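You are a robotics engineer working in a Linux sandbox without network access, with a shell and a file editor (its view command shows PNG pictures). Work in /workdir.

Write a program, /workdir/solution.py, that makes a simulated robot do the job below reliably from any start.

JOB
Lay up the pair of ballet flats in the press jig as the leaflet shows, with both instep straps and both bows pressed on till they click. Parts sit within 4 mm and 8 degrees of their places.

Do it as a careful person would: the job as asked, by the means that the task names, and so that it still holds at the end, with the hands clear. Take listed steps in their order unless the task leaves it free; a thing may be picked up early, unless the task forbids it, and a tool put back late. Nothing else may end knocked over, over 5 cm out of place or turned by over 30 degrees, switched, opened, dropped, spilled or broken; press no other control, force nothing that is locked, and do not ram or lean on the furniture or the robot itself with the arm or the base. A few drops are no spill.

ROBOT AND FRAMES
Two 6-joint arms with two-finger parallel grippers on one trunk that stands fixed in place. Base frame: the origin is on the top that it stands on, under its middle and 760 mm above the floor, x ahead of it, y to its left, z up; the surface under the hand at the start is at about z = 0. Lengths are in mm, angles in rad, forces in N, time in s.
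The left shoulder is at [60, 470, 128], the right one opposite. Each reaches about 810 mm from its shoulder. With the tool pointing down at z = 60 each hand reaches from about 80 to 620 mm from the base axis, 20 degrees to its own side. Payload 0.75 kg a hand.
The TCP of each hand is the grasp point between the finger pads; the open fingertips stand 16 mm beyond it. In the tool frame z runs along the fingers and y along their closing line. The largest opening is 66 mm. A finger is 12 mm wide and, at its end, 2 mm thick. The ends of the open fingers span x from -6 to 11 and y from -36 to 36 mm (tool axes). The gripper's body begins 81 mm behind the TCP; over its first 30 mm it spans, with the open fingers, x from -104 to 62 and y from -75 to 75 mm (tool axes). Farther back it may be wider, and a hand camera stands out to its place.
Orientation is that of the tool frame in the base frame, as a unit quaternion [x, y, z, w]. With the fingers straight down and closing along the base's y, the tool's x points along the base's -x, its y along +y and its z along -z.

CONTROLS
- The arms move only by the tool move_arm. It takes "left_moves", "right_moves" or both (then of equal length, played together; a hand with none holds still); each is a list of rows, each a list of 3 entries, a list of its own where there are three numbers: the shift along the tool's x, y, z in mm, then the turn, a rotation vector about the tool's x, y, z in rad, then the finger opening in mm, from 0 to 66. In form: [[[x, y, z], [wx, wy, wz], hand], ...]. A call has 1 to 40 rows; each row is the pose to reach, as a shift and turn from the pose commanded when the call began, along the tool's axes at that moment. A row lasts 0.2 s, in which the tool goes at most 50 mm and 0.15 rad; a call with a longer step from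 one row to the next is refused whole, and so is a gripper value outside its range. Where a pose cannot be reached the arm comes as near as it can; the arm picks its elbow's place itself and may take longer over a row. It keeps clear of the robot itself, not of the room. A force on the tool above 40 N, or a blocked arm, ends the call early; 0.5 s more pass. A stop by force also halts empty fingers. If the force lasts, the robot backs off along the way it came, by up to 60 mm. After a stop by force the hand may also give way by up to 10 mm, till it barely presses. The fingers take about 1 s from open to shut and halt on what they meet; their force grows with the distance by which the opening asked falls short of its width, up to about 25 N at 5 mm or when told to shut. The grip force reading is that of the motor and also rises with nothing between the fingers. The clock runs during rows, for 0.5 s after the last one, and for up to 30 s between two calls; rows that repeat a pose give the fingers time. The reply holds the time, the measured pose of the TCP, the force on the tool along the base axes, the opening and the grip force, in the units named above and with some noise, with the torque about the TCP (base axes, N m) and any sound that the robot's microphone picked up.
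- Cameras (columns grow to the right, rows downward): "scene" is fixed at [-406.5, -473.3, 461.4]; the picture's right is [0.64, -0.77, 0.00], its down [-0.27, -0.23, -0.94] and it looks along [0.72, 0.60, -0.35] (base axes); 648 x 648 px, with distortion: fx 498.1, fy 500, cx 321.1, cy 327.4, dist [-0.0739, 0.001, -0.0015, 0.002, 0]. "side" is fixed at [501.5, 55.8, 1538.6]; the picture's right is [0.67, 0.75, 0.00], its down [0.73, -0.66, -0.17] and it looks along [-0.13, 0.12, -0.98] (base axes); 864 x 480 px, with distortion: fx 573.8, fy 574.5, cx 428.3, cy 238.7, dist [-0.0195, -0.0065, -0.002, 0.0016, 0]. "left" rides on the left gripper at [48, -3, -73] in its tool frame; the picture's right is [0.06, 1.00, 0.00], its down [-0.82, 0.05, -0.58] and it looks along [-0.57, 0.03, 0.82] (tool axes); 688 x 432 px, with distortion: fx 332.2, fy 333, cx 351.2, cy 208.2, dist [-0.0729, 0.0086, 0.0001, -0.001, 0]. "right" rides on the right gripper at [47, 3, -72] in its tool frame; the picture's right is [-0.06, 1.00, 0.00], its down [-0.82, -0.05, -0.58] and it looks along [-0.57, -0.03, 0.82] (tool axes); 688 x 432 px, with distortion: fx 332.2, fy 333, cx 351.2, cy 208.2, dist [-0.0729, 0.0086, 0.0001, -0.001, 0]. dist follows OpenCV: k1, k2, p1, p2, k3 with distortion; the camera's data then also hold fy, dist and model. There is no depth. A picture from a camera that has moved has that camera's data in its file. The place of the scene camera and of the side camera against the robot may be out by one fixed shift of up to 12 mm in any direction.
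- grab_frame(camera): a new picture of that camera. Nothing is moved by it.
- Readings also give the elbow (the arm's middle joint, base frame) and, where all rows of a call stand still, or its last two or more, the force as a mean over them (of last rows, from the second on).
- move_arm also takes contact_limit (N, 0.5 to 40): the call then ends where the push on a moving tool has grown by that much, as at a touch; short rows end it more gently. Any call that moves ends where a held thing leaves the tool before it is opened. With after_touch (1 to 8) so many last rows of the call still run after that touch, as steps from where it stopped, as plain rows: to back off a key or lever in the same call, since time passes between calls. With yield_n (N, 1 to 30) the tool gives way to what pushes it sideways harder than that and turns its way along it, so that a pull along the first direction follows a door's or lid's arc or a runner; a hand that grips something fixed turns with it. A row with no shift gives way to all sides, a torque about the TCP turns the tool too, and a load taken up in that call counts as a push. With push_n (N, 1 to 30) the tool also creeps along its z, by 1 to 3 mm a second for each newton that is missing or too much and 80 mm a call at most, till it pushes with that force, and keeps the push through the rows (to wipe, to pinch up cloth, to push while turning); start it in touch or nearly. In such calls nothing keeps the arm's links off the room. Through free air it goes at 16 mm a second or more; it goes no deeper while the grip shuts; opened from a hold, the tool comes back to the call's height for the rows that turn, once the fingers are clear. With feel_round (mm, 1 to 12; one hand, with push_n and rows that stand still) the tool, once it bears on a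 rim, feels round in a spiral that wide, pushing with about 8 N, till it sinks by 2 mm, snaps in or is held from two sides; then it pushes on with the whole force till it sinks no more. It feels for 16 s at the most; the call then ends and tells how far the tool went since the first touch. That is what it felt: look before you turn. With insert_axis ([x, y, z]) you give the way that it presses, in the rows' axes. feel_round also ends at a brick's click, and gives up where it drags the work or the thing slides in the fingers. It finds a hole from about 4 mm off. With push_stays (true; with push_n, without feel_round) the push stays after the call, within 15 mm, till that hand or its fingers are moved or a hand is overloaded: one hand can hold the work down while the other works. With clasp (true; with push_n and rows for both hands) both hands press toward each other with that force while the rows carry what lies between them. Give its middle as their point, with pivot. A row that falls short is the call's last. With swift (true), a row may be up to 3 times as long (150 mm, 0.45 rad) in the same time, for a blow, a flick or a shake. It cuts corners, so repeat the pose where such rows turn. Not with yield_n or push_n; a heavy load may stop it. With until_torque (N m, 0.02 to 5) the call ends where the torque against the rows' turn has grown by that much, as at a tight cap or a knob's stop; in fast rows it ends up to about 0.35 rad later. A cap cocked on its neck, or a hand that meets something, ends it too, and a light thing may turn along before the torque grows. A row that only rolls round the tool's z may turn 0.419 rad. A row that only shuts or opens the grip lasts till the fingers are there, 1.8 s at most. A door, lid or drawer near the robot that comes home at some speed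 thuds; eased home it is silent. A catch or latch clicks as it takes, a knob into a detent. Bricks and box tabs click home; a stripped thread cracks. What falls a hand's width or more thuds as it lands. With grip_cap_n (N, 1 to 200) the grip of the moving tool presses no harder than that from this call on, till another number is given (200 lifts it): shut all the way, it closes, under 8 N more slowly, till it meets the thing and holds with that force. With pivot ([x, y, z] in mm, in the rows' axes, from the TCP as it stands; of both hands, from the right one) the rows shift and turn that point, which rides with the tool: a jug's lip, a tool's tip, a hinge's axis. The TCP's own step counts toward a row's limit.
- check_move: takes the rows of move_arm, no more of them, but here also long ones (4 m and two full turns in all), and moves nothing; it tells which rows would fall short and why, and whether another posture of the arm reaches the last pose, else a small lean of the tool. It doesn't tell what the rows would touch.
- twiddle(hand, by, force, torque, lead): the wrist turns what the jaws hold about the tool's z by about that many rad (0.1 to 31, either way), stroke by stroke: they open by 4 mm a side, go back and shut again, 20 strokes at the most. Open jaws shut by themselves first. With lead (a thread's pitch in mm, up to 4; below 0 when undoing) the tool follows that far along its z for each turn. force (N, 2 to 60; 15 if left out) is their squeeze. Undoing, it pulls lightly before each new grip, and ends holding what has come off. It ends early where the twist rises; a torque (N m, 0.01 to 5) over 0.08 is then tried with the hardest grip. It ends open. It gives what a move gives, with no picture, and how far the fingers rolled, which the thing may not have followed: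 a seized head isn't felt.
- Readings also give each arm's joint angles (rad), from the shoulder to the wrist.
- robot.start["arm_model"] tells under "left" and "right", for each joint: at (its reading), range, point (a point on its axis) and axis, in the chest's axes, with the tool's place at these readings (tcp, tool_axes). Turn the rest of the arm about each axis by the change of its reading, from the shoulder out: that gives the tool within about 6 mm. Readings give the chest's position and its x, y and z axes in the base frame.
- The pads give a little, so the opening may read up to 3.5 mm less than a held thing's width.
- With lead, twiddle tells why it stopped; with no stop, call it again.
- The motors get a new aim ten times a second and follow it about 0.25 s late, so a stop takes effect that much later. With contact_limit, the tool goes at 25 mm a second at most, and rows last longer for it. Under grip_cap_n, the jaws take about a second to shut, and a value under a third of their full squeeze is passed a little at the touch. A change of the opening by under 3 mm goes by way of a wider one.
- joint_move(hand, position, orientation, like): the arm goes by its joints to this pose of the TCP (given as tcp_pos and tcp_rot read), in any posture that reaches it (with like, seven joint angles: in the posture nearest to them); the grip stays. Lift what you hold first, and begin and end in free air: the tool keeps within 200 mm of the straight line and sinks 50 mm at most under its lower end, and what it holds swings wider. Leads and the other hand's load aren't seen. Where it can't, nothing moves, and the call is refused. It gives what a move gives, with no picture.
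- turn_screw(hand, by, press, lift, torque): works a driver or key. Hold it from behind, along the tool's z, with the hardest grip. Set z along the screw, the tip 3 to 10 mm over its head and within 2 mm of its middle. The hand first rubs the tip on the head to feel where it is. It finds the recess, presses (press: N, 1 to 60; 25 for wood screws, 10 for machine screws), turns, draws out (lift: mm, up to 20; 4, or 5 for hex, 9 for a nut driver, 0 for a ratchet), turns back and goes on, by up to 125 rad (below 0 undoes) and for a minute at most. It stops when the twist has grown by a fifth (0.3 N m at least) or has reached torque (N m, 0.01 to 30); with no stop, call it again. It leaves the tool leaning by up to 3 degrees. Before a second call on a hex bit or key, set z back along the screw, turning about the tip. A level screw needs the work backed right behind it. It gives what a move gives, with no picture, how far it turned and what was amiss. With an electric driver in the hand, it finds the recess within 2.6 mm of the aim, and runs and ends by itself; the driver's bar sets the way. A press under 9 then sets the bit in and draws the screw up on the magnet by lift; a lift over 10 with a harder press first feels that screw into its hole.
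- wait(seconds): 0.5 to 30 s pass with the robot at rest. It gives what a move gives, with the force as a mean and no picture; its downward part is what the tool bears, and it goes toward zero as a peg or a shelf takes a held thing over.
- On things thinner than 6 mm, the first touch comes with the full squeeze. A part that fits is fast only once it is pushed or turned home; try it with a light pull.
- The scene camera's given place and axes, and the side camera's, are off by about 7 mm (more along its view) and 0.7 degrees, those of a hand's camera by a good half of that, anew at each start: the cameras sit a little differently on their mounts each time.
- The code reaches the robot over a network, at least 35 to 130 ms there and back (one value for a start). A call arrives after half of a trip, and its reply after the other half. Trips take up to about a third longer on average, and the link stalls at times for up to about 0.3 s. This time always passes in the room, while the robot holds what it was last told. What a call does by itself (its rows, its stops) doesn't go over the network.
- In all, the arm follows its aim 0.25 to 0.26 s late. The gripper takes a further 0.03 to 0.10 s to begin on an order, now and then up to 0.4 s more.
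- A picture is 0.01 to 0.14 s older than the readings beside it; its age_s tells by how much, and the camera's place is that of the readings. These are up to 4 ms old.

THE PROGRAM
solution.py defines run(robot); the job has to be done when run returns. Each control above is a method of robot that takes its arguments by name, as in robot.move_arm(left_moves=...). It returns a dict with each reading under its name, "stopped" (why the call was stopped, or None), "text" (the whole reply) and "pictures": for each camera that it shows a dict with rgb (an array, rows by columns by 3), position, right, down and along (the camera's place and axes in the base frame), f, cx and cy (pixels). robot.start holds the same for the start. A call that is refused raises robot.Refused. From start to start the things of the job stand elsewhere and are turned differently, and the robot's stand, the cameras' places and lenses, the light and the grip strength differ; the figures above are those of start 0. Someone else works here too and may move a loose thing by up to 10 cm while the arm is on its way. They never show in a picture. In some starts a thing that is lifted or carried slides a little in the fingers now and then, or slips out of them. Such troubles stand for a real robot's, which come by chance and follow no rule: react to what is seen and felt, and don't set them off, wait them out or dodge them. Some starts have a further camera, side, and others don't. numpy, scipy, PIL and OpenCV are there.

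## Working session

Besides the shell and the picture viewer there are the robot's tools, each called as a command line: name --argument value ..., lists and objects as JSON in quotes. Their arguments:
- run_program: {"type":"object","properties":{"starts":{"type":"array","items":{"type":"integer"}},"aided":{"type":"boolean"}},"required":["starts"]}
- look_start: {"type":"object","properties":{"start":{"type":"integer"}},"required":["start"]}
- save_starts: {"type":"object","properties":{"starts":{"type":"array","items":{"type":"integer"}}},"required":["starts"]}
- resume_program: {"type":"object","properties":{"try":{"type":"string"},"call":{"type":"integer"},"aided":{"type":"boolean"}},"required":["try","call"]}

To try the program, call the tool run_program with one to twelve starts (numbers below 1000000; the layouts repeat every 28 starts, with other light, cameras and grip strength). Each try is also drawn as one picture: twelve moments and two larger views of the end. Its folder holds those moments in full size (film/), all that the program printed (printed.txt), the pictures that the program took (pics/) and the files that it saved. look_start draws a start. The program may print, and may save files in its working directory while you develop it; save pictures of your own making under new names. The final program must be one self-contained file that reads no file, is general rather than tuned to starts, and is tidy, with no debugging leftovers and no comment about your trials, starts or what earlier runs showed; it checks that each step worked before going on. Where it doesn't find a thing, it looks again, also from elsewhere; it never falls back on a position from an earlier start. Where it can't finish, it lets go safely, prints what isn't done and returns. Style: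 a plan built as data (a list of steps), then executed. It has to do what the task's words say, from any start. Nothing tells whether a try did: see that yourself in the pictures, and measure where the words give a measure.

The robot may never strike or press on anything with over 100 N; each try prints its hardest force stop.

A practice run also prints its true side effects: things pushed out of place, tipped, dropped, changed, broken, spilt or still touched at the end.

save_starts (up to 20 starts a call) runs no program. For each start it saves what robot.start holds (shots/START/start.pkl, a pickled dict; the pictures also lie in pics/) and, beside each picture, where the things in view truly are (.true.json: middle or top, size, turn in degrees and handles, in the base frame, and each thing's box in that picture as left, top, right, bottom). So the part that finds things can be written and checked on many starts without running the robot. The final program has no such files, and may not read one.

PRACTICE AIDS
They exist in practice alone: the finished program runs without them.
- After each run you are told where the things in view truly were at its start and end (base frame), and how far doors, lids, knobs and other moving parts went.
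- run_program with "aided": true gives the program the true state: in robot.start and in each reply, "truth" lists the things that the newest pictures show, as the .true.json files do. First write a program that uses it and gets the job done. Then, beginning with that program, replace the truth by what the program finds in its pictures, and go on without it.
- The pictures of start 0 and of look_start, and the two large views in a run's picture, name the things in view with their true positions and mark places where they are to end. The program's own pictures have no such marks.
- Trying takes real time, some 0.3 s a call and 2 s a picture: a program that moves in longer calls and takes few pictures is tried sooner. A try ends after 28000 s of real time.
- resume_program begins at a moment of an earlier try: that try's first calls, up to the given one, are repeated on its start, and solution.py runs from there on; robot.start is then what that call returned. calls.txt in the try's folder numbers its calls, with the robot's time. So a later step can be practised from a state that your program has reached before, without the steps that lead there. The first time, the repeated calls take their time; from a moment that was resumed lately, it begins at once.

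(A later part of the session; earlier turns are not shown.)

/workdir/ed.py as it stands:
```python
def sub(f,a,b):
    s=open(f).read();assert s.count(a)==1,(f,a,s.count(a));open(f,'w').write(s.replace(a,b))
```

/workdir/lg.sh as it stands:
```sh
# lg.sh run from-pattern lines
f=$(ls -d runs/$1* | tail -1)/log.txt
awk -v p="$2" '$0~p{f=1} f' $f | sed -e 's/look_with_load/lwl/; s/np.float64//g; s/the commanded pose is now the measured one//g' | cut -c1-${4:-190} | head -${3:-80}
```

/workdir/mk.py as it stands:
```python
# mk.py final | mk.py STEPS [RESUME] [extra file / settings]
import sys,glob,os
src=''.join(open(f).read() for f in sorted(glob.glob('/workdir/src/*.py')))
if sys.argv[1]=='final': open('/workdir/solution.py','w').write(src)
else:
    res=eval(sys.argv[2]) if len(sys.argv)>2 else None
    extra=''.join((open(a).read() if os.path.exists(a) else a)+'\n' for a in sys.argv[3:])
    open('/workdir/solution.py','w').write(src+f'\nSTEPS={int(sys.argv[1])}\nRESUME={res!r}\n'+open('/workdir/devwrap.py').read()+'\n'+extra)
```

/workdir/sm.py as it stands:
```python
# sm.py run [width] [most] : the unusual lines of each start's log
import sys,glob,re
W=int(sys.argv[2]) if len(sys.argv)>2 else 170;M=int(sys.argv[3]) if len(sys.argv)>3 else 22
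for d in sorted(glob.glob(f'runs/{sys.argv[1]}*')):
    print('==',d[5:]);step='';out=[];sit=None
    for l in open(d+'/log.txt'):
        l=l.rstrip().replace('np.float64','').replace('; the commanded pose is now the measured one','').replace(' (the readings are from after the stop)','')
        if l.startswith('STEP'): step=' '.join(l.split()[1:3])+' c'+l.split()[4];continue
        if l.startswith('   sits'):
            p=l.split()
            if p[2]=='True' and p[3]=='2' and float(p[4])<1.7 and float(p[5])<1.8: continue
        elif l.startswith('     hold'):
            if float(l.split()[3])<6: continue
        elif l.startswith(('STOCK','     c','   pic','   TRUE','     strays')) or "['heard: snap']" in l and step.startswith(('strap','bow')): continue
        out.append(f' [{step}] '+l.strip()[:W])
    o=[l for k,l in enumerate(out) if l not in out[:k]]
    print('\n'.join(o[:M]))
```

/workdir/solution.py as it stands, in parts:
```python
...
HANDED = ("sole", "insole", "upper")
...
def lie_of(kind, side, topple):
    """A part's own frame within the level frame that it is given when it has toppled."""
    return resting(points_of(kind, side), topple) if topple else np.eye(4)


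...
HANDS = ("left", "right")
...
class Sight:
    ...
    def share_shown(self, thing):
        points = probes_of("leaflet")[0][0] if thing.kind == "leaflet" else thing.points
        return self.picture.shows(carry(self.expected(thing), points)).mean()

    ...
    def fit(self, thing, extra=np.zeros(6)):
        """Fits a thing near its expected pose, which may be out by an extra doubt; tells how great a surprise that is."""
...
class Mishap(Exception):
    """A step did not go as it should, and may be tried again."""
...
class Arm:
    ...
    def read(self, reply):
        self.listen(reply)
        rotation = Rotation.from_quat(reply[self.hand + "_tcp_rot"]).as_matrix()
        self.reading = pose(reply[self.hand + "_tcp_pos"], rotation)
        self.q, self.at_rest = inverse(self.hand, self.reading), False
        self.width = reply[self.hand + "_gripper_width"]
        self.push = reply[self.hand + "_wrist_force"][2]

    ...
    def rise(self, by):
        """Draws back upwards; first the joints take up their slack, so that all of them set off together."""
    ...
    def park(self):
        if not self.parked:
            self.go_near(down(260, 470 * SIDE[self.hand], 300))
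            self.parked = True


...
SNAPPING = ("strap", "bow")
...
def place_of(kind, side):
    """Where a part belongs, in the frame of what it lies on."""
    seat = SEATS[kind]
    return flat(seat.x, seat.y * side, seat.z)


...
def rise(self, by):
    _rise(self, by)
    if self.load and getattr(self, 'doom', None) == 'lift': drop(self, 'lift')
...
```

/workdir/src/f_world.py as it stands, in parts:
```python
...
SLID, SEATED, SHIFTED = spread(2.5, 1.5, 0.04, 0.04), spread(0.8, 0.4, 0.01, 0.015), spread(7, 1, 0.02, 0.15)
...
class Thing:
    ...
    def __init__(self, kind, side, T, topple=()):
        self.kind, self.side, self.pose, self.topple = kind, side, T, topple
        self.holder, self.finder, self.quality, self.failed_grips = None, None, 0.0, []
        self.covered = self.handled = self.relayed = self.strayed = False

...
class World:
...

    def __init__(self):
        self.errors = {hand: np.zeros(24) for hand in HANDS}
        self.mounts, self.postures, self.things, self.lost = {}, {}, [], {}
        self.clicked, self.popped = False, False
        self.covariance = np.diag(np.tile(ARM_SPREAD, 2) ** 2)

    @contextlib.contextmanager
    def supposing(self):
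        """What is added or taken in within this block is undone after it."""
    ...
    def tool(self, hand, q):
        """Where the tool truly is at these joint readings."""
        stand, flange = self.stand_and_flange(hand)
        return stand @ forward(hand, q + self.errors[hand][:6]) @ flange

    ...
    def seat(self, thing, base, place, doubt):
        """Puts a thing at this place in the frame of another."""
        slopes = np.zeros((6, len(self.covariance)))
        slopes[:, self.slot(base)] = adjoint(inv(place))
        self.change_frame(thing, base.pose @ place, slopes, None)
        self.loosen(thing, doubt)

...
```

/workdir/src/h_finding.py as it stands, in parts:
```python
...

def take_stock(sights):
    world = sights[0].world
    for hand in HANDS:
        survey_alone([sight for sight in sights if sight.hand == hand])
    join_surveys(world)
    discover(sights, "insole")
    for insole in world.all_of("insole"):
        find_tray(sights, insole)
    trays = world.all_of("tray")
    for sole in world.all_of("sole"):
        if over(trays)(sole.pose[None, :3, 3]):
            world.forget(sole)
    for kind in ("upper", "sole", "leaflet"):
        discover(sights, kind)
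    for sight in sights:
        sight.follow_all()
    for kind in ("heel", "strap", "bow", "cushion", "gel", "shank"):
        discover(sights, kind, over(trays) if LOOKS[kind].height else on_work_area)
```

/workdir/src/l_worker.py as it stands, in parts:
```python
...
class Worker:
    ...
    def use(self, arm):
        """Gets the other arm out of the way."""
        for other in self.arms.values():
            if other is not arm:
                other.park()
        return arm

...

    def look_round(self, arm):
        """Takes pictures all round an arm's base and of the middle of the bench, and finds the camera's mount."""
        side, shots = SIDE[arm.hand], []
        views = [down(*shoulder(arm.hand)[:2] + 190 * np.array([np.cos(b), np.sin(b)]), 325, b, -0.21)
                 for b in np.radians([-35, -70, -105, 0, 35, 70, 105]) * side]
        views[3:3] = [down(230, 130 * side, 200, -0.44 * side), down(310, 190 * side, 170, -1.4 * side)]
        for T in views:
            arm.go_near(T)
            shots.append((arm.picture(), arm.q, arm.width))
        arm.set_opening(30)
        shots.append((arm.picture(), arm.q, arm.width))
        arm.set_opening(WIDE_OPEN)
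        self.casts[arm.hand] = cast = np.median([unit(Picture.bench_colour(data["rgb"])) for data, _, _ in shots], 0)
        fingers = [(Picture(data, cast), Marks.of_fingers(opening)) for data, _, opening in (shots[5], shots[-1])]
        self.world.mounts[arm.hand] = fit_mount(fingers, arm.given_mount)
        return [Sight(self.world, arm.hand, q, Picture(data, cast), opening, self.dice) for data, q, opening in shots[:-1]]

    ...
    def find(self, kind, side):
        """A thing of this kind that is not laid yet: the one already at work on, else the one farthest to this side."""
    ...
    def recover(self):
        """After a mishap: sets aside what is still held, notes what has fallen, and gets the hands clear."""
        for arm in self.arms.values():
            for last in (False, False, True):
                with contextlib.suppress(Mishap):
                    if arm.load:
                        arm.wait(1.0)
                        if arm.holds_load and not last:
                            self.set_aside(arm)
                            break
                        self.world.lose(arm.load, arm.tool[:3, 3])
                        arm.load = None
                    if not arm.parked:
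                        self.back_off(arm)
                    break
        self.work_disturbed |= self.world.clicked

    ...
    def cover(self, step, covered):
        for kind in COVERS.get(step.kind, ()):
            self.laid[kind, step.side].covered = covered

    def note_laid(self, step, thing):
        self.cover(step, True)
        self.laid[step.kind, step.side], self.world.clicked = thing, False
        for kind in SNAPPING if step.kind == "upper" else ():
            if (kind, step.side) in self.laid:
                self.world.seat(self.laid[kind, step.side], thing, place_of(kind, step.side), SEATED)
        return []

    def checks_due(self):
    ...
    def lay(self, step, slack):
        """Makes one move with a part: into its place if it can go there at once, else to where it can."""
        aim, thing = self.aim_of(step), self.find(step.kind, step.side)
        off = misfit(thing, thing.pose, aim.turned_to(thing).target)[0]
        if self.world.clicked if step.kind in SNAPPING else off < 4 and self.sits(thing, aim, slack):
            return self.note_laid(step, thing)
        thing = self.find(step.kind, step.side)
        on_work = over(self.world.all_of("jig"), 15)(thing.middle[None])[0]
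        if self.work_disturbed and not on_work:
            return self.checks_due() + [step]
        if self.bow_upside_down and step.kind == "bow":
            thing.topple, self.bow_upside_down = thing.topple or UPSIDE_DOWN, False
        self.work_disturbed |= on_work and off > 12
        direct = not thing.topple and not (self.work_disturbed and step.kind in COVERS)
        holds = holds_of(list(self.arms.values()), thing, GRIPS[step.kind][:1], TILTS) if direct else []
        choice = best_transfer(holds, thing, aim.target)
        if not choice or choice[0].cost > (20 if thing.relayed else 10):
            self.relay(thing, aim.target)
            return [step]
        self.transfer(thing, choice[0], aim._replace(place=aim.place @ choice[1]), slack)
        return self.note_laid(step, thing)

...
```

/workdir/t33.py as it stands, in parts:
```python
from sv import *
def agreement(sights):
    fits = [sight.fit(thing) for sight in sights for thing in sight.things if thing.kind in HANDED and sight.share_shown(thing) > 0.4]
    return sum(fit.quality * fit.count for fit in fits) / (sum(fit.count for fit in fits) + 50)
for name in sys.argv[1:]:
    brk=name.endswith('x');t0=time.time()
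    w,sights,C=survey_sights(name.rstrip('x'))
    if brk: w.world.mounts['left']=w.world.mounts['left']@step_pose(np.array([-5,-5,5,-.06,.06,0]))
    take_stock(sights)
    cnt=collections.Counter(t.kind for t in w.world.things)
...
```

```bash
cd /workdir && cat > e.py <<'EOF'
from ed import sub
sub('src/f_world.py','''    def __init__(self):
        self.errors = {hand: np.zeros(24) for hand in HANDS}
        self.mounts, self.postures, self.things, self.lost = {}, {}, [], {}
        self.clicked, self.popped = False, False
''','''    def __init__(self):
        self.clicked, self.popped = False, False
        self.wipe()

    def wipe(self):
        self.errors = {hand: np.zeros(24) for hand in HANDS}
        self.mounts, self.postures, self.things, self.lost = {}, {}, [], {}
''')
sub('src/h_finding.py','''def take_stock(sights):
''','''def agreement(sights):
    """From 0 to 1: how well the large parts, as they are known, fit in all of these sights."""
    fits = [sight.fit(thing) for sight in sights for thing in sight.things if thing.kind in HANDED and sight.share_shown(thing) > 0.4]
    return sum(fit.quality * fit.count for fit in fits) / (sum(fit.count for fit in fits) + 50)


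def take_stock(sights):
''')
sub('src/l_worker.py','''        for arm in self.arms.values():
            arm.rise(max(290 - arm.tool[2, 3], 10))
            arm.park()
        take_stock([sight for arm in self.arms.values() for sight in self.look_round(self.use(arm))])
        return []
''','''        self.world.wipe()
        for arm in self.arms.values():
            arm.rise(max(290 - arm.tool[2, 3], 10))
            arm.park()
        sights = [sight for arm in self.arms.values() for sight in self.look_round(self.use(arm), 0.2 * np.sin(10 * slack))]
        take_stock(sights)
        for hand in HANDS:
            if agreement([sight for sight in sights if sight.hand == hand]) < 0.7 - slack / 2:
                raise Mishap(f"the pictures of the {hand} camera do not agree")
        return []
''')
sub('src/l_worker.py','''    def look_round(self, arm):
''','''    def look_round(self, arm, turn):
''')
sub('src/l_worker.py','''np.radians([-35, -70, -105, 0, 35, 70, 105]) * side]''','''np.radians([-35, -70, -105, 0, 35, 70, 105]) * side + turn]''')
sub('src/l_worker.py','''    def note_laid(self, step, thing):
        self.cover(step, True)
        self.laid[step.kind, step.side], self.world.clicked = thing, False
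        for kind in SNAPPING if step.kind == "upper" else ():
            if (kind, step.side) in self.laid:
                self.world.seat(self.laid[kind, step.side], thing, place_of(kind, step.side), SEATED)
        return []
''','''    def bring_along(self, thing):
        """What has clicked onto an upper is wherever that is."""
        for kind in SNAPPING if thing.kind == "upper" else ():
            if (kind, thing.side) in self.laid:
                place = lie_of(thing.kind, thing.side, thing.topple) @ place_of(kind, thing.side)
                self.world.seat(self.laid[kind, thing.side], thing, place, SEATED)

    def note_laid(self, step, thing):
        self.cover(step, True)
        self.laid[step.kind, step.side], self.world.clicked = thing, False
        self.bring_along(thing)
        return []
''')
sub('src/l_worker.py','''        thing = self.find(step.kind, step.side)
        on_work =''','''        thing = self.find(step.kind, step.side)
        self.bring_along(thing)
        on_work =''')
EOF
python3 e.py && python3 mk.py 18 None "DROPS=0.2" && python3 -c "
import ast;ast.parse(open('solution.py').read())"
```

```text
(no output)
```

run_program --starts '[94,98,99,100,101,102,103,104,105,106]' --aided true

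```text
start 94: the program ran to its end; ended at 941 s after 866 calls; force stops 0; side effects: none; picture: runs/028_start94/film.png
truly, at the start (base frame, mm): low heel middle [479.0, 314.0, 7.0], turned 154.0 degrees; left cup sole middle [228.0, 318.0, 7.0], turned -90.0 degrees; steel shank middle [363.0, 491.0, 17.0], turned -96.0 degrees; forefoot cushion middle [290.0, 499.0, 17.0], turned -96.0 degrees; left insole middle [290.0, 418.0, 17.0], turned -96.0 degrees; gel heel pad middle [229.0, 505.0, 18.0], turned -96.0 degrees; left pink upper middle [318.0, 221.0, 22.0], turned -96.0 degrees; low heel middle [433.0, -112.0, 7.0], turned 3.0 degrees; right cup sole middle [284.0, -163.0, 7.0], turned -108.0 degrees; steel shank middle [246.0, -376.0, 17.0], turned -89.0 degrees; forefoot cushion middle [319.0, -375.0, 17.0], turned -89.0 degrees; right insole middle [299.0, -295.0, 17.0], turned -89.0 degrees; gel heel pad middle [381.0, -373.0, 18.0], turned -89.0 degrees; right pink upper middle [133.0, 92.0, 22.0], turned -17.0 degrees; instep strap middle [483.0, 553.0, 15.0], turned -35.0 degrees; white bow middle [454.0, 470.0, 5.0], turned -104.0 degrees
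truly, at the end (base frame, mm): low heel middle [248.0, 102.0, 17.0], turned -90.0 degrees; left cup sole middle [319.0, 101.0, 25.0], turned -90.0 degrees; steel shank middle [300.0, 101.0, 23.0], turned -89.0 degrees; forefoot cushion middle [360.0, 101.0, 23.0], turned -90.0 degrees; left insole middle [319.0, 101.0, 27.0], turned -90.0 degrees; gel heel pad middle [251.0, 102.0, 28.0], turned -90.0 degrees; left pink upper middle [319.0, 101.0, 50.0], turned -90.0 degrees; low heel middle [248.0, -2.0, 17.0], turned -90.0 degrees; right cup sole middle [319.0, -2.0, 25.0], turned -90.0 degrees; steel shank middle [300.0, -2.0, 23.0], turned -91.0 degrees; forefoot cushion middle [361.0, -2.0, 23.0], turned -91.0 degrees; right insole middle [319.0, -1.0, 27.0], turned -90.0 degrees; gel heel pad middle [251.0, -2.0, 28.0], turned -90.0 degrees; right pink upper middle [319.0, -2.0, 50.0], turned -90.0 degrees; instep strap middle [307.0, 103.0, 62.0], turned 90.0 degrees; white bow middle [370.0, 99.0, 64.0], turned -90.0 degrees

start 98: the program ran to its end; ended at 1059 s after 1019 calls; force stops 0; side effects: none; picture: runs/028_start98/film.png
truly, at the start (base frame, mm): low heel middle [104.0, 313.0, 7.0], turned 72.0 degrees; left cup sole middle [297.0, 266.0, 7.0], turned -87.0 degrees; steel shank middle [379.0, 471.0, 17.0], turned -93.0 degrees; forefoot cushion middle [306.0, 474.0, 17.0], turned -93.0 degrees; left insole middle [311.0, 394.0, 17.0], turned -93.0 degrees; gel heel pad middle [244.0, 477.0, 18.0], turned -93.0 degrees; left pink upper middle [222.0, 155.0, 22.0], turned 100.0 degrees; low heel middle [100.0, 16.0, 7.0], turned 0.0 degrees; right cup sole middle [337.0, -277.0, 7.0], turned -86.0 degrees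; steel shank middle [229.0, -452.0, 17.0], turned -97.0 degrees; forefoot cushion middle [301.0, -461.0, 17.0], turned -97.0 degrees; right insole middle [294.0, -380.0, 17.0], turned -97.0 degrees; gel heel pad middle [363.0, -469.0, 18.0], turned -97.0 degrees; right pink upper middle [319.0, -170.0, 22.0], turned -83.0 degrees; instep strap middle [561.0, 382.0, 15.0], turned 145.0 degrees; white bow middle [475.0, 357.0, 5.0], turned -106.0 degrees
truly, at the end (base frame, mm): low heel middle [248.0, 52.0, 17.0], turned -89.0 degrees; left cup sole middle [319.0, 52.0, 25.0], turned -90.0 degrees; steel shank middle [300.0, 51.0, 23.0], turned -90.0 degrees; forefoot cushion middle [360.0, 52.0, 23.0], turned -89.0 degrees; left insole middle [319.0, 52.0, 27.0], turned -90.0 degrees; gel heel pad middle [251.0, 52.0, 28.0], turned -90.0 degrees; left pink upper middle [320.0, 51.0, 50.0], turned -90.0 degrees; low heel middle [248.0, -52.0, 17.0], turned -89.0 degrees; right cup sole middle [319.0, -51.0, 25.0], turned -90.0 degrees; steel shank middle [300.0, -51.0, 23.0], turned -91.0 degrees; forefoot cushion middle [360.0, -50.0, 23.0], turned -90.0 degrees; right insole middle [319.0, -51.0, 27.0], turned -90.0 degrees; gel heel pad middle [252.0, -51.0, 28.0], turned 90.0 degrees; right pink upper middle [319.0, -51.0, 50.0], turned -90.0 degrees; instep strap middle [308.0, 53.0, 62.0], turned 91.0 degrees; white bow middle [371.0, 50.0, 64.0], turned -90.0 degrees

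start 99: the program ran to its end; ended at 1239 s after 1148 calls; force stops 0; side effects: none; picture: runs/028_start99/film.png
truly, at the start (base frame, mm): low heel middle [90.0, 265.0, 7.0], turned 51.0 degrees; left cup sole middle [302.0, 351.0, 7.0], turned -87.0 degrees; steel shank middle [368.0, 543.0, 17.0], turned -84.0 degrees; forefoot cushion middle [295.0, 535.0, 17.0], turned -84.0 degrees; left insole middle [312.0, 457.0, 17.0], turned -84.0 degrees; gel heel pad middle [233.0, 529.0, 18.0], turned -84.0 degrees; left pink upper middle [271.0, 242.0, 22.0], turned -100.0 degrees; low heel middle [518.0, -276.0, 7.0], turned -11.0 degrees; right cup sole middle [316.0, -157.0, 7.0], turned -89.0 degrees; steel shank middle [261.0, -363.0, 17.0], turned -86.0 degrees; forefoot cushion middle [334.0, -358.0, 17.0], turned -86.0 degrees; right insole middle [310.0, -280.0, 17.0], turned -86.0 degrees; gel heel pad middle [396.0, -353.0, 18.0], turned -86.0 degrees; right pink upper middle [303.0, -67.0, 22.0], turned -92.0 degrees; instep strap middle [465.0, 629.0, 15.0], turned -157.0 degrees; white bow middle [459.0, 557.0, 5.0], turned -99.0 degrees
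truly, at the end (base frame, mm): low heel middle [248.0, 152.0, 17.0], turned -90.0 degrees; left cup sole middle [319.0, 151.0, 25.0], turned -90.0 degrees; steel shank middle [301.0, 151.0, 23.0], turned -90.0 degrees; forefoot cushion middle [360.0, 151.0, 23.0], turned -90.0 degrees; left insole middle [319.0, 151.0, 27.0], turned -91.0 degrees; gel heel pad middle [250.0, 152.0, 28.0], turned -91.0 degrees; left pink upper middle [319.0, 151.0, 50.0], turned -90.0 degrees; low heel middle [248.0, 48.0, 17.0], turned -90.0 degrees; right cup sole middle [319.0, 49.0, 25.0], turned -90.0 degrees; steel shank middle [300.0, 49.0, 23.0], turned -91.0 degrees; forefoot cushion middle [359.0, 49.0, 23.0], turned 90.0 degrees; right insole middle [319.0, 49.0, 27.0], turned -90.0 degrees; gel heel pad middle [251.0, 50.0, 28.0], turned -90.0 degrees; right pink upper middle [319.0, 49.0, 50.0], turned -89.0 degrees; instep strap middle [307.0, 153.0, 62.0], turned -90.0 degrees; white bow middle [370.0, 148.0, 64.0], turned -90.0 degrees

start 100: the program ran to its end; ended at 1260 s after 1218 calls; force stops 0; side effects: none; picture: runs/028_start100/film.png
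truly, at the start (base frame, mm): low heel middle [445.0, 320.0, 7.0], turned 85.0 degrees; left cup sole middle [295.0, 284.0, 7.0], turned -95.0 degrees; steel shank middle [334.0, 471.0, 17.0], turned -98.0 degrees; forefoot cushion middle [262.0, 481.0, 17.0], turned -98.0 degrees; left insole middle [258.0, 401.0, 17.0], turned -98.0 degrees; gel heel pad middle [201.0, 490.0, 18.0], turned -98.0 degrees; left pink upper middle [165.0, 174.0, 22.0], turned -93.0 degrees; low heel middle [398.0, -325.0, 7.0], turned -5.0 degrees; right cup sole middle [232.0, -274.0, 7.0], turned -83.0 degrees; steel shank middle [186.0, -461.0, 17.0], turned -94.0 degrees; forefoot cushion middle [259.0, -466.0, 17.0], turned -94.0 degrees; right insole middle [247.0, -385.0, 17.0], turned -94.0 degrees; gel heel pad middle [321.0, -471.0, 18.0], turned -94.0 degrees; right pink upper middle [221.0, -168.0, 22.0], turned -94.0 degrees; instep strap middle [463.0, 388.0, 15.0], turned 45.0 degrees; white bow middle [405.0, 444.0, 5.0], turned -109.0 degrees
truly, at the end (base frame, mm): low heel middle [198.0, 52.0, 17.0], turned -88.0 degrees; left cup sole middle [269.0, 52.0, 25.0], turned -90.0 degrees; steel shank middle [250.0, 51.0, 23.0], turned -90.0 degrees; forefoot cushion middle [310.0, 51.0, 23.0], turned -90.0 degrees; left insole middle [269.0, 51.0, 27.0], turned -90.0 degrees; gel heel pad middle [202.0, 52.0, 28.0], turned -90.0 degrees; left pink upper middle [269.0, 52.0, 50.0], turned -90.0 degrees; low heel middle [198.0, -52.0, 17.0], turned -90.0 degrees; right cup sole middle [269.0, -51.0, 25.0], turned -90.0 degrees; steel shank middle [251.0, -52.0, 23.0], turned 91.0 degrees; forefoot cushion middle [310.0, -51.0, 23.0], turned -90.0 degrees; right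 insole middle [269.0, -51.0, 27.0], turned -90.0 degrees; gel heel pad middle [201.0, -50.0, 28.0], turned -90.0 degrees; right pink upper middle [269.0, -51.0, 50.0], turned -90.0 degrees; instep strap middle [257.0, 53.0, 62.0], turned 90.0 degrees; white bow middle [320.0, 49.0, 64.0], turned -90.0 degrees

start 101: the program ran to its end; ended at 1172 s after 1068 calls; force stops 0; side effects: none; picture: runs/028_start101/film.png
truly, at the start (base frame, mm): low heel middle [262.0, 555.0, 7.0], turned 83.0 degrees; left cup sole middle [182.0, 221.0, 7.0], turned -100.0 degrees; steel shank middle [374.0, 420.0, 17.0], turned -100.0 degrees; forefoot cushion middle [302.0, 433.0, 17.0], turned -100.0 degrees; left insole middle [296.0, 353.0, 17.0], turned -100.0 degrees; gel heel pad middle [240.0, 443.0, 18.0], turned -100.0 degrees; left pink upper middle [140.0, -30.0, 22.0], turned -162.0 degrees; low heel middle [442.0, -278.0, 7.0], turned -89.0 degrees; right cup sole middle [261.0, -264.0, 7.0], turned -98.0 degrees; steel shank middle [231.0, -468.0, 17.0], turned -95.0 degrees; forefoot cushion middle [304.0, -474.0, 17.0], turned -95.0 degrees; right insole middle [293.0, -393.0, 17.0], turned -95.0 degrees; gel heel pad middle [366.0, -479.0, 18.0], turned -95.0 degrees; right pink upper middle [312.0, -166.0, 22.0], turned -88.0 degrees; instep strap middle [578.0, 350.0, 15.0], turned 76.0 degrees; white bow middle [462.0, 415.0, 5.0], turned -74.0 degrees
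truly, at the end (base frame, mm): low heel middle [248.0, 51.0, 17.0], turned -90.0 degrees; left cup sole middle [319.0, 51.0, 25.0], turned -90.0 degrees; steel shank middle [300.0, 50.0, 23.0], turned -90.0 degrees; forefoot cushion middle [360.0, 50.0, 23.0], turned 90.0 degrees; left insole middle [319.0, 51.0, 27.0], turned -89.0 degrees; gel heel pad middle [252.0, 51.0, 28.0], turned -90.0 degrees; left pink upper middle [319.0, 51.0, 50.0], turned -90.0 degrees; low heel middle [248.0, -52.0, 17.0], turned -90.0 degrees; right cup sole middle [319.0, -51.0, 25.0], turned -90.0 degrees; steel shank middle [300.0, -51.0, 23.0], turned -90.0 degrees; forefoot cushion middle [360.0, -51.0, 23.0], turned -90.0 degrees; right insole middle [319.0, -51.0, 27.0], turned -90.0 degrees; gel heel pad middle [251.0, -52.0, 28.0], turned -90.0 degrees; right pink upper middle [319.0, -51.0, 50.0], turned -90.0 degrees; instep strap middle [307.0, 52.0, 62.0], turned -89.0 degrees; white bow middle [370.0, 49.0, 64.0], turned -89.0 degrees

start 102: the program ran to its end; ended at 912 s after 861 calls; force stops 0; side effects: none; picture: runs/028_start102/film.png
truly, at the start (base frame, mm): low heel middle [584.0, 353.0, 7.0], turned -79.0 degrees; left cup sole middle [265.0, 333.0, 7.0], turned -86.0 degrees; steel shank middle [367.0, 506.0, 17.0], turned -106.0 degrees; forefoot cushion middle [297.0, 525.0, 17.0], turned -106.0 degrees; left insole middle [283.0, 446.0, 17.0], turned -106.0 degrees; gel heel pad middle [237.0, 542.0, 18.0], turned -106.0 degrees; left pink upper middle [257.0, 216.0, 22.0], turned -83.0 degrees; low heel middle [596.0, -237.0, 7.0], turned -73.0 degrees; right cup sole middle [348.0, -170.0, 7.0], turned -91.0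 degrees; steel shank middle [246.0, -372.0, 17.0], turned -85.0 degrees; forefoot cushion middle [318.0, -366.0, 17.0], turned -85.0 degrees; right insole middle [293.0, -288.0, 17.0], turned -85.0 degrees; gel heel pad middle [380.0, -360.0, 18.0], turned -85.0 degrees; right pink upper middle [146.0, -184.0, 22.0], turned 180.0 degrees; instep strap middle [445.0, 212.0, 15.0], turned 121.0 degrees; white bow middle [527.0, 474.0, 5.0], turned -67.0 degrees
truly, at the end (base frame, mm): low heel middle [248.0, 102.0, 17.0], turned -90.0 degrees; left cup sole middle [319.0, 102.0, 25.0], turned -90.0 degrees; steel shank middle [299.0, 101.0, 23.0], turned 90.0 degrees; forefoot cushion middle [360.0, 103.0, 23.0], turned -89.0 degrees; left insole middle [319.0, 102.0, 27.0], turned -89.0 degrees; gel heel pad middle [252.0, 101.0, 28.0], turned -90.0 degrees; left pink upper middle [318.0, 102.0, 50.0], turned -90.0 degrees; low heel middle [248.0, -2.0, 17.0], turned -90.0 degrees; right cup sole middle [320.0, -2.0, 25.0], turned -90.0 degrees; steel shank middle [300.0, -2.0, 23.0], turned 89.0 degrees; forefoot cushion middle [360.0, -2.0, 23.0], turned -90.0 degrees; right insole middle [319.0, -2.0, 27.0], turned -89.0 degrees; right pink upper middle [321.0, -1.0, 50.0], turned -90.0 degrees; instep strap middle [306.0, 104.0, 62.0], turned -89.0 degrees; white bow middle [369.0, 100.0, 64.0], turned 91.0 degrees; instep strap middle [309.0, -3.0, 62.0], turned -90.0 degrees

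start 103: the program ran to its end; ended at 713 s after 599 calls; force stops 0; side effects: none; picture: runs/028_start103/film.png
truly, at the start (base frame, mm): low heel middle [552.0, 458.0, 7.0], turned 91.0 degrees; left cup sole middle [139.0, 197.0, 7.0], turned -179.0 degrees; steel shank middle [376.0, 531.0, 17.0], turned -93.0 degrees; forefoot cushion middle [303.0, 534.0, 17.0], turned -93.0 degrees; left insole middle [307.0, 454.0, 17.0], turned -93.0 degrees; gel heel pad middle [241.0, 538.0, 18.0], turned -93.0 degrees; left pink upper middle [303.0, 295.0, 22.0], turned -100.0 degrees; low heel middle [226.0, -427.0, 7.0], turned -176.0 degrees; right cup sole middle [316.0, -113.0, 7.0], turned -77.0 degrees; steel shank middle [240.0, -330.0, 17.0], turned -90.0 degrees; forefoot cushion middle [313.0, -330.0, 17.0], turned -90.0 degrees; right insole middle [295.0, -250.0, 17.0], turned -90.0 degrees; gel heel pad middle [375.0, -330.0, 18.0], turned -90.0 degrees; right pink upper middle [131.0, -33.0, 22.0], turned 1.0 degrees; instep strap middle [249.0, 623.0, 15.0], turned 168.0 degrees; white bow middle [472.0, 549.0, 5.0], turned -102.0 degrees
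truly, at the end (base frame, mm): low heel middle [248.0, 152.0, 17.0], turned -90.0 degrees; left cup sole middle [319.0, 151.0, 25.0], turned -90.0 degrees; steel shank middle [376.0, 531.0, 17.0], turned -93.0 degrees; forefoot cushion middle [303.0, 534.0, 17.0], turned -93.0 degrees; left insole middle [307.0, 454.0, 17.0], turned -93.0 degrees; gel heel pad middle [241.0, 538.0, 18.0], turned -93.0 degrees; left pink upper middle [303.0, 295.0, 22.0], turned -100.0 degrees; low heel middle [248.0, 48.0, 17.0], turned -90.0 degrees; right cup sole middle [319.0, 49.0, 25.0], turned -90.0 degrees; steel shank middle [240.0, -330.0, 17.0], turned -90.0 degrees; forefoot cushion middle [313.0, -330.0, 17.0], turned -90.0 degrees; right insole middle [295.0, -250.0, 17.0], turned -90.0 degrees; gel heel pad middle [375.0, -330.0, 18.0], turned -90.0 degrees; right pink upper middle [131.0, -33.0, 22.0], turned 1.0 degrees; instep strap middle [249.0, 623.0, 15.0], turned 168.0 degrees; white bow middle [472.0, 549.0, 5.0], turned -102.0 degrees

start 104: the program ran to its end; ended at 1266 s after 1210 calls; force stops 0; side effects: none; picture: runs/028_start104/film.png
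truly, at the start (base frame, mm): low heel middle [493.0, 603.0, 7.0], turned 56.0 degrees; left cup sole middle [300.0, 352.0, 7.0], turned -92.0 degrees; steel shank middle [364.0, 553.0, 17.0], turned -78.0 degrees; forefoot cushion middle [293.0, 538.0, 17.0], turned -78.0 degrees; left insole middle [317.0, 461.0, 17.0], turned -78.0 degrees; gel heel pad middle [232.0, 525.0, 18.0], turned -78.0 degrees; left pink upper middle [326.0, 265.0, 22.0], turned -88.0 degrees; low heel middle [507.0, -262.0, 7.0], turned -2.0 degrees; right cup sole middle [29.0, -225.0, 7.0], turned 147.0 degrees; steel shank middle [245.0, -304.0, 17.0], turned -98.0 degrees; forefoot cushion middle [317.0, -315.0, 17.0], turned -98.0 degrees; right insole middle [311.0, -233.0, 17.0], turned -98.0 degrees; gel heel pad middle [379.0, -324.0, 18.0], turned -98.0 degrees; right pink upper middle [291.0, -75.0, 22.0], turned 77.0 degrees; instep strap middle [517.0, 344.0, 15.0], turned -157.0 degrees; white bow middle [450.0, 404.0, 5.0], turned -79.0 degrees
truly, at the end (base frame, mm): low heel middle [248.0, 152.0, 17.0], turned -89.0 degrees; left cup sole middle [319.0, 151.0, 25.0], turned -90.0 degrees; steel shank middle [300.0, 151.0, 23.0], turned -90.0 degrees; forefoot cushion middle [360.0, 151.0, 23.0], turned -90.0 degrees; left insole middle [319.0, 151.0, 27.0], turned -90.0 degrees; gel heel pad middle [252.0, 152.0, 28.0], turned -90.0 degrees; left pink upper middle [320.0, 151.0, 50.0], turned -90.0 degrees; low heel middle [248.0, 48.0, 17.0], turned -89.0 degrees; right cup sole middle [319.0, 48.0, 25.0], turned -90.0 degrees; steel shank middle [299.0, 48.0, 23.0], turned -90.0 degrees; forefoot cushion middle [360.0, 48.0, 23.0], turned 90.0 degrees;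 right insole middle [319.0, 48.0, 27.0], turned -90.0 degrees; gel heel pad middle [252.0, 48.0, 28.0], turned -90.0 degrees; right pink upper middle [320.0, 48.0, 50.0], turned -90.0 degrees; instep strap middle [308.0, 153.0, 62.0], turned 90.0 degrees; white bow middle [371.0, 149.0, 64.0], turned 90.0 degrees

start 105: the program ran to its end; ended at 590 s after 521 calls; force stops 0; side effects: none; picture: runs/028_start105/film.png
truly, at the start (base frame, mm): low heel middle [508.0, 390.0, 7.0], turned -146.0 degrees; left cup sole middle [297.0, 338.0, 7.0], turned -94.0 degrees; steel shank middle [367.0, 527.0, 17.0], turned -93.0 degrees; forefoot cushion middle [294.0, 530.0, 17.0], turned -93.0 degrees; left insole middle [298.0, 450.0, 17.0], turned -93.0 degrees; gel heel pad middle [232.0, 533.0, 18.0], turned -93.0 degrees; left pink upper middle [110.0, 179.0, 22.0], turned 153.0 degrees; low heel middle [390.0, -167.0, 7.0], turned 125.0 degrees; right cup sole middle [147.0, -226.0, 7.0], turned -2.0 degrees; steel shank middle [266.0, -344.0, 17.0], turned -86.0 degrees; forefoot cushion middle [339.0, -339.0, 17.0], turned -86.0 degrees; right insole middle [315.0, -260.0, 17.0], turned -86.0 degrees; gel heel pad middle [401.0, -334.0, 18.0], turned -86.0 degrees; right pink upper middle [310.0, -72.0, 22.0], turned -89.0 degrees; instep strap middle [270.0, 230.0, 15.0], turned -160.0 degrees; white bow middle [539.0, 489.0, 5.0], turned -133.0 degrees
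truly, at the end (base frame, mm): low heel middle [248.0, 152.0, 17.0], turned -90.0 degrees; left cup sole middle [319.0, 151.0, 25.0], turned -90.0 degrees; steel shank middle [345.0, 228.0, 2.0], turned -178.0 degrees; forefoot cushion middle [294.0, 530.0, 17.0], turned -93.0 degrees; left insole middle [298.0, 450.0, 17.0], turned -93.0 degrees; gel heel pad middle [232.0, 533.0, 18.0], turned -93.0 degrees; left pink upper middle [110.0, 179.0, 22.0], turned 153.0 degrees; low heel middle [248.0, 48.0, 17.0], turned -90.0 degrees; right cup sole middle [319.0, 48.0, 25.0], turned -90.0 degrees; steel shank middle [266.0, -344.0, 17.0], turned -86.0 degrees; forefoot cushion middle [339.0, -339.0, 17.0], turned -86.0 degrees; right insole middle [315.0, -260.0, 17.0], turned -86.0 degrees; gel heel pad middle [401.0, -334.0, 18.0], turned -86.0 degrees; right pink upper middle [310.0, -72.0, 22.0], turned -89.0 degrees; instep strap middle [270.0, 230.0, 15.0], turned -160.0 degrees; white bow middle [539.0, 489.0, 5.0], turned -133.0 degrees

start 106: the program ran to its end; ended at 1072 s after 987 calls; force stops 0; side effects: none; picture: runs/028_start106/film.png
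truly, at the start (base frame, mm): low heel middle [498.0, 359.0, 7.0], turned -119.0 degrees; left cup sole middle [340.0, 344.0, 7.0], turned -73.0 degrees; steel shank middle [362.0, 559.0, 17.0], turned -80.0 degrees; forefoot cushion middle [290.0, 547.0, 17.0], turned -80.0 degrees; left insole middle [312.0, 469.0, 17.0], turned -80.0 degrees; gel heel pad middle [229.0, 536.0, 18.0], turned -80.0 degrees; left pink upper middle [126.0, 195.0, 22.0], turned -175.0 degrees; low heel middle [356.0, -428.0, 7.0], turned 160.0 degrees; right cup sole middle [329.0, -164.0, 7.0], turned -90.0 degrees; steel shank middle [253.0, -335.0, 17.0], turned -92.0 degrees; forefoot cushion middle [326.0, -337.0, 17.0], turned -92.0 degrees; right insole middle [312.0, -257.0, 17.0], turned -92.0 degrees; gel heel pad middle [388.0, -340.0, 18.0], turned -92.0 degrees; right pink upper middle [253.0, -53.0, 22.0], turned -92.0 degrees; instep strap middle [543.0, 464.0, 15.0], turned -149.0 degrees; white bow middle [460.0, 471.0, 5.0], turned -66.0 degrees
truly, at the end (base frame, mm): low heel middle [248.0, 152.0, 17.0], turned -89.0 degrees; left cup sole middle [319.0, 151.0, 25.0], turned -90.0 degrees; steel shank middle [299.0, 151.0, 23.0], turned -89.0 degrees; forefoot cushion middle [361.0, 151.0, 23.0], turned -90.0 degrees; left insole middle [319.0, 152.0, 27.0], turned -90.0 degrees; gel heel pad middle [252.0, 152.0, 28.0], turned -89.0 degrees; left pink upper middle [319.0, 151.0, 50.0], turned -90.0 degrees; low heel middle [248.0, 48.0, 17.0], turned -90.0 degrees; right cup sole middle [319.0, 49.0, 25.0], turned -90.0 degrees; steel shank middle [300.0, 49.0, 23.0], turned -89.0 degrees; forefoot cushion middle [361.0, 49.0, 23.0], turned 90.0 degrees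; right insole middle [319.0, 49.0, 27.0], turned -90.0 degrees; gel heel pad middle [252.0, 49.0, 28.0], turned -90.0 degrees; right pink upper middle [318.0, 49.0, 50.0], turned -90.0 degrees; instep strap middle [307.0, 153.0, 62.0], turned -90.0 degrees; white bow middle [370.0, 149.0, 64.0], turned -90.0 degrees
```

```bash
cd /workdir; python3 sm.py 028_start103 170 30; python3 sm.py 028_start105 170 30; python3 sm.py 028_start102 170 30
```

```text
== 028_start103
 [heel 1 c69] sits heel True 5 1.2 1.4 TRUE [248.0, 152.0, 17.0] 0.0 tilt 0
 [heel -1 c116] RELAY heel+1 top() [ 214.1 -428.8    3.8] yaw -86 lean 0 q0.89
 [sole 1 c190] DROP sole way [176. 185.  70.]
 [sole 1 c190] !! 213 move_arm ['heard: thud']
 [sole 1 c190] lay left sole: dropped on purpose
 [sole 1 c190] LOST sole [178. 182.  86.]
 [sole 1 c190] SEARCH sole 4 views cpu 9: sole+1 top() [192.8 168.3  21.6] yaw -52 lean 18 q0.93 TRUE [202.0, 169.0, 21.0] -50.0 tilt 17
 [sole 1 c190] RELAY sole+1 top() [192.8 168.3  21.6] yaw -52 lean 18 q0.93
 [sole 1 c190] THEN check left heel; check right heel; lay left sole
 [check:heel 1 c261] sits heel True 2 0.9 2.1 TRUE [249.0, 152.0, 17.0] 0.0 tilt 0
 [shank 1 c355] SEARCH shank 4 views cpu 4: shank+1 top() [248.7  68.8  16.8] yaw 179 lean 3 q0.65 TRUE [240.0, -330.0, 17.0] 0.0 tilt 0
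 [shank 1 c355] RELAY shank+1 top() [248.7  68.8  16.8] yaw 179 lean 3 q0.65
 [shank 1 c355] hold left cost 38.2 [0.0, 0.0, 8.1, 1.0, 0.0, 11.4, 12.0] lean 5
 [shank 1 c355] lay left shank: the fingers shut to 2 mm on the shank
 [shank 1 c355] RELAY shank+1 top() [249.   66.9  15.7] yaw 180 lean 2 q0.65
 [shank 1 c355] hold left cost 47.6 [0.0, 0.0, 9.1, 1.0, 0.0, 11.4, 12.0] lean 6
 [shank 1 c355] RELAY shank+1 top() [248.4  66.7  16.5] yaw 179 lean 1 q0.65
 [shank 1 c355] hold left cost 50.0 [0.0, 0.0, 8.8, 1.0, 0.0, 11.4, 12.0] lean 7
 [shank 1 c355] LOST shank [249.  67.  15.]
 [shank 1 c355] SEARCH shank 4 views cpu 3: shank+1 top() [302.4  66.8  13.6] yaw -0 lean 1 q0.96 TRUE [240.0, -330.0, 17.0] 0.0 tilt 0
 [shank 1 c355] RELAY shank+1 top() [302.4  66.8  13.6] yaw -0 lean 1 q0.96
 [shank 1 c355] hold left cost 53.9 [0.0, 0.0, 11.2, 1.0, 0.0, 11.4, 12.0] lean 7
 [shank 1 c355] LOST shank [302.  67.  13.]
 [shank 1 c355] lay left shank: the shank is not where it was
 [shank 1 c355] SEARCH shank 4 views cpu 3: shank+1 top() [273.8  -6.1   7.8] yaw 179 lean 69 q0.72 TRUE [240.0, -330.0, 17.0] 0.0 tilt 0
 [shank 1 c355] RELAY shank+1 top() [273.8  -6.1   7.8] yaw 179 lean 69 q0.72
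 [shank 1 c355] LOST shank [274.  -7.   8.]
 [shank 1 c355] SEARCH shank 4 views cpu 4: shank+1 top() [283.1  75.7  19.4] yaw -0 lean 82 q0.76 TRUE [240.0, -330.0, 17.0] 0.0 tilt 0
 [shank 1 c355] RELAY shank+1 top() [283.1  75.7  19.4] yaw -0 lean 82 q0.76
 [shank 1 c355] lay left shank: the fingers shut to 0 mm on the shank
== 028_start105
 [heel 1 c69] LOST heel [503. 397.  -0.]
 [heel 1 c69] lay left heel: the heel is not where it was
 [heel 1 c69] SEARCH heel 4 views cpu 6: heel+1 top() [461.8 365.8   3.7] yaw -53 lean 0 q0.99 TRUE [467.0, 359.0, 7.0] -54.0 tilt 0
 [heel 1 c69] DROP heel lift [466. 359.  45.]
 [heel 1 c69] lay left heel: dropped on purpose
 [heel 1 c69] LOST heel [463. 362.  62.]
 [heel 1 c69] SEARCH heel 4 views cpu 6: heel+1 top() [454.6 372.4   3.8] yaw -50 lean 0 q0.98 TRUE [459.0, 366.0, 7.0] -51.0 tilt 0
 [shank 1 c292] DROP shank way [300. 183.  92.]
 [shank 1 c292] lay left shank: dropped on purpose
 [shank 1 c292] LOST shank [297. 183. 108.]
 [shank 1 c292] SEARCH shank 4 views cpu 3: shank+1 top() [294.4  76.2  11.6] yaw 4 lean 55 q0.67 TRUE [345.0, 228.0, 2.0] -88.0 tilt 0
 [shank 1 c292] RELAY shank+1 top() [294.4  76.2  11.6] yaw 4 lean 55 q0.67
 [shank 1 c292] hold left cost 56.4 [0.0, 0.0, 11.2, 1.0, 1.6, 54.0, 12.0] lean 9
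 [shank 1 c292] lay left shank: the fingers shut to 0 mm on the shank
 [shank 1 c292] RELAY shank+1 top() [292.   75.    9.5] yaw 2 lean 55 q0.67
 [shank 1 c292] hold left cost 57.4 [0.0, 0.0, 10.6, 1.0, 1.6, 54.0, 12.0] lean 6
 [shank 1 c292] RELAY shank+1 top() [288.5  73.9   8.1] yaw 2 lean 55 q0.67
 [shank 1 c292] hold left cost 52.6 [0.0, 0.0, 8.9, 1.0, 1.6, 54.0, 12.0] lean 6
 [shank 1 c292] LOST shank [288.  74.   8.]
 [shank 1 c292] SEARCH shank 4 views cpu 4: shank+1 top() [295.6   0.7  -3.1] yaw -180 lean 40 q0.72 TRUE [345.0, 228.0, 2.0] -88.0 tilt 0
 [shank 1 c292] RELAY shank+1 top() [295.6   0.7  -3.1] yaw -180 lean 40 q0.72
 [shank 1 c292] hold left cost 24.4 [0.0, 0.0, 3.3, 1.0, 1.6, 54.0, 12.0] lean 32
 [shank 1 c292] lay left shank: the left hand touches something
 [shank 1 c292] RELAY shank+1 top() [299.8   1.3  -3.2] yaw -180 lean 40 q0.72
 [shank 1 c292] hold left cost 29.7 [0.0, 0.0, 4.7, 1.0, 1.6, 54.0, 12.0] lean 40
 [shank 1 c292] LOST shank [300.   1.  -4.]
 [shank 1 c292] lay left shank: the shank is not where it was
 [shank 1 c292] SEARCH shank 4 views cpu 5: shank+1 top() [307.7   0.1   5.1] yaw 0 lean 59 q0.89 TRUE [345.0, 228.0, 2.0] -88.0 tilt 0
 [shank 1 c292] RELAY shank+1 top() [307.7   0.1   5.1] yaw 0 lean 59 q0.89
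 [shank 1 c292] RELAY shank+1 top() [308.    0.1   5.7] yaw 0 lean 59 q0.89
== 028_start102
 [heel -1 c108] hold right cost 7.0 [7.0, 0.0, 1.8, 5.5, 0.0, 45.6, 12.0] lean 26
 [shank -1 c295] DROP shank way [ 299. -288.   89.]
 [shank -1 c295] lay right shank: dropped on purpose
 [shank -1 c295] LOST shank [ 299. -288.  105.]
 [shank -1 c295] SEARCH shank 4 views cpu 2: shank+1 top() [ 298.5 -288.2   18.7] yaw -174 lean 2 q0.99 TRUE [301.0, -283.0, 20.0] 7.0 tilt 0
 [shank -1 c295] sits shank True 3 1.5 -0.7 TRUE [299.0, -3.0, 23.0] 179.0 tilt 0
 [upper 1 c586] DROP upper lift [225. 211.  48.]
 [upper 1 c586] lay left upper: dropped on purpose
 [upper 1 c586] LOST upper [229. 211.  63.]
 [upper 1 c586] SEARCH upper 4 views cpu 7: upper+1 top() [257.2 213.1  22.6] yaw 6 lean 0 q0.80 TRUE [254.0, 216.0, 22.0] 7.0 tilt 0
 [check:upper -1 c847] sits upper True 2 2.7 0.9 TRUE [321.0, -1.0, 50.0] 0.0 tilt 0
 [withdraw: 0 c860] END call 861 real 1284 cpu 73
```

```bash
cd /workdir && grep STOCK runs/028_start103/log.txt | cut -c1-700; for d in runs/02[2-8]*; do s=$(grep STOCK $d/log.txt 2>/dev/null | tr ' ' '\n' | sed 's/(.*//' | sort | uniq -c | awk '$2!="STOCK" && (($2=="jig"||$2=="leaflet") ? $1!=1 : $1!=2) {printf "%s:%s ",$2,$1}'); n=$(grep STOCK $d/log.txt 2>/dev/null| wc -w); [ "$n" != 23 ] && echo $d $n $s; done; ./lg.sh 028_start103 "STEP shank 1" 12 330;  ./lg.sh 028_start105 "DROP shank" 16 330
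```

```text
STOCK insole(301,452)q0.97 insole(285,-252)q0.98 upper(123,-34)q0.78 upper(296,294)q0.87 sole(133,196)q0.90 sole(307,-116)q0.85 jig(314,98)q0.75 tray(309,488)q0.00 tray(290,-290)q0.00 leaflet(445,49)q0.83 heel(215,-429)q0.89 heel(547,455)q0.98 strap(245,621)q0.96 strap(66,-260)q0.89 bow(522,-268)q0.74 bow(466,545)q0.71 cushion(298,532)q0.96 cushion(303,-332)q0.94 gel(236,537)q0.97 gel(365,-333)q0.95 shank(371,528)q0.00
runs/022_start57 22 bow:1
runs/025_start87 22 shank:1
runs/026_start0 0
runs/027_start94 19 cushion:1 gel:1 heel:1 shank:1 tray:1 upper:3
runs/028_start103 22 shank:1
runs/028_start105 22 bow:1
STEP shank 1 call 355 real 658 cpu 51
     strays 1 shank+1 top(0, 50) [221.1  84.9  33.1] yaw -72 lean 21 q0.79; shank+1 top() [256.4  78.7  16.7] yaw -180 lean 5 q0.59; shank+1 top(50, 0) [-65.  -76.5   8.3] yaw -94 lean 6 q0.55; shank+1 top(0, 50) [-55.3 -26.2  26.6] yaw 115 lean 8 q0.41;
   pic78 c359 search<search jig:0.72/81/0/0 upper:0.69/128/0/0 sole:0.95/30/1/1 strap:0.92/67/0/0
   pic79 c363 look_closely<looks_round jig:0.90/127/1/1 sole:0.86/114/3/3 upper:0.66/244/1/1 sole:0.90/62/1/1 insole:0.92/131/1/1
   pic80 c366 look_closely<looks_round jig:0.90/159/2/2 sole:0.90/136/1/1 sole:0.86/78/0/0 upper:0.66/114/2/2
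     strays 3 shank+1 top() [249.1  69.   18.8] yaw 179 lean 2 q0.68; shank+1 top(50, 0) [252.   73.2  18.3] yaw -1 lean 28 q0.60; shank+1 top(0, 50) [246.8  79.   27.9] yaw -158 lean 10 q0.54; shank+1 top(0, 50) [243.   79.6  29.3] yaw -157 lean 9 q0.50;
   pic81 c369 look_closely<looks_round jig:0.87/125/3/3 upper:0.64/195/2/2 sole:0.91/100/2/2 sole:0.85/55/1/1
   SEARCH shank 4 views cpu 4: shank+1 top() [248.7  68.8  16.8] yaw 179 lean 3 q0.65 TRUE [240.0, -330.0, 17.0] 0.0 tilt 0
   RELAY shank+1 top() [248.7  68.8  16.8] yaw 179 lean 3 q0.65
     hold left cost 38.2 [0.0, 0.0, 8.1, 1.0, 0.0, 11.4, 12.0] lean 5
   pic82 c372 pick<pick jig:0.86/135/7/7 sole:0.94/112/3/3 upper:0.62/140/0/0 sole:0.87/83/1/1 shank:0.66/37/1/22
     c375 approach off [0.9 0.4 0.4] yaw 0.8 trim [-1 -1  0  0  1  0] F4
   DROP shank way [300. 183.  92.]
lay left shank: dropped on purpose
   LOST shank [297. 183. 108.]
     c312 l rise   tip [299.  184.5 127.1] off [-1.1  0.2 -0.2] dq [ 1  0 -1  5  5  0] F-4 w0.0
     c313 open 66 -> 65.8 moved [0.3 0.1 1.9] F-1
     strays 1 shank+1 top() [302.8  77.5  17. ] yaw -178 lean 2 q0.87; shank+1 top(50, 0) [334.2  86.4  13.6] yaw 9 lean 11 q0.84; shank+1 top(0, 50) [326.3  94.7  29.4] yaw -86 lean 13 q0.77; shank+1 top() [313.3 115.4  13.7] yaw 175 lean 5 q0.52;
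   pic65 c316 search<search sole:0.88/144/1/1 jig:0.86/110/2/2 sole:0.89/90/0/0 upper:0.82/62/1/1 strap:0.92/66/0/0
   pic66 c319 look_closely<looks_round sole:0.93/159/1/1 jig:0.79/132/2/2 sole:0.92/108/1/1 upper:0.85/153/0/0 strap:0.94/45/1/1
   pic67 c322 look_closely<looks_round jig:0.92/104/1/1 sole:0.85/130/1/1 upper:0.81/255/1/1 sole:0.92/98/1/1 insole:0.79/90/1/1
     strays 3 shank+1 top(50, 0) [296.8  77.8  14.2] yaw 1 lean 6 q0.86; shank+1 top(50, 0) [296.   83.6  19.3] yaw 0 lean 26 q0.77; shank+1 top(50, 0) [322.9  87.8  19.9] yaw 2 lean 19 q0.73; shank+1 top() [301.1  80.2  22. ] yaw -178 lean 39 q0.71;
   pic68 c325 look_closely<looks_round jig:0.86/128/3/3 sole:0.90/124/2/2 sole:0.85/137/2/2 upper:0.83/100/1/1
   SEARCH shank 4 views cpu 3: shank+1 top() [294.4  76.2  11.6] yaw 4 lean 55 q0.67 TRUE [345.0, 228.0, 2.0] -88.0 tilt 0
   RELAY shank+1 top() [294.4  76.2  11.6] yaw 4 lean 55 q0.67
     hold left cost 56.4 [0.0, 0.0, 11.2, 1.0, 1.6, 54.0, 12.0] lean 9
   pic69 c328 pick<pick jig:0.86/104/2/2 upper:0.78/284/0/0 sole:0.96/121/0/0 sole:0.94/95/1/1 insole:0.82/72/1/1 shank:0.85/32/1/1
     c331 approach off [ 0.6 -0.2  0.2] yaw 0.5 trim [-1  0  0  1 -2  0] F3
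```

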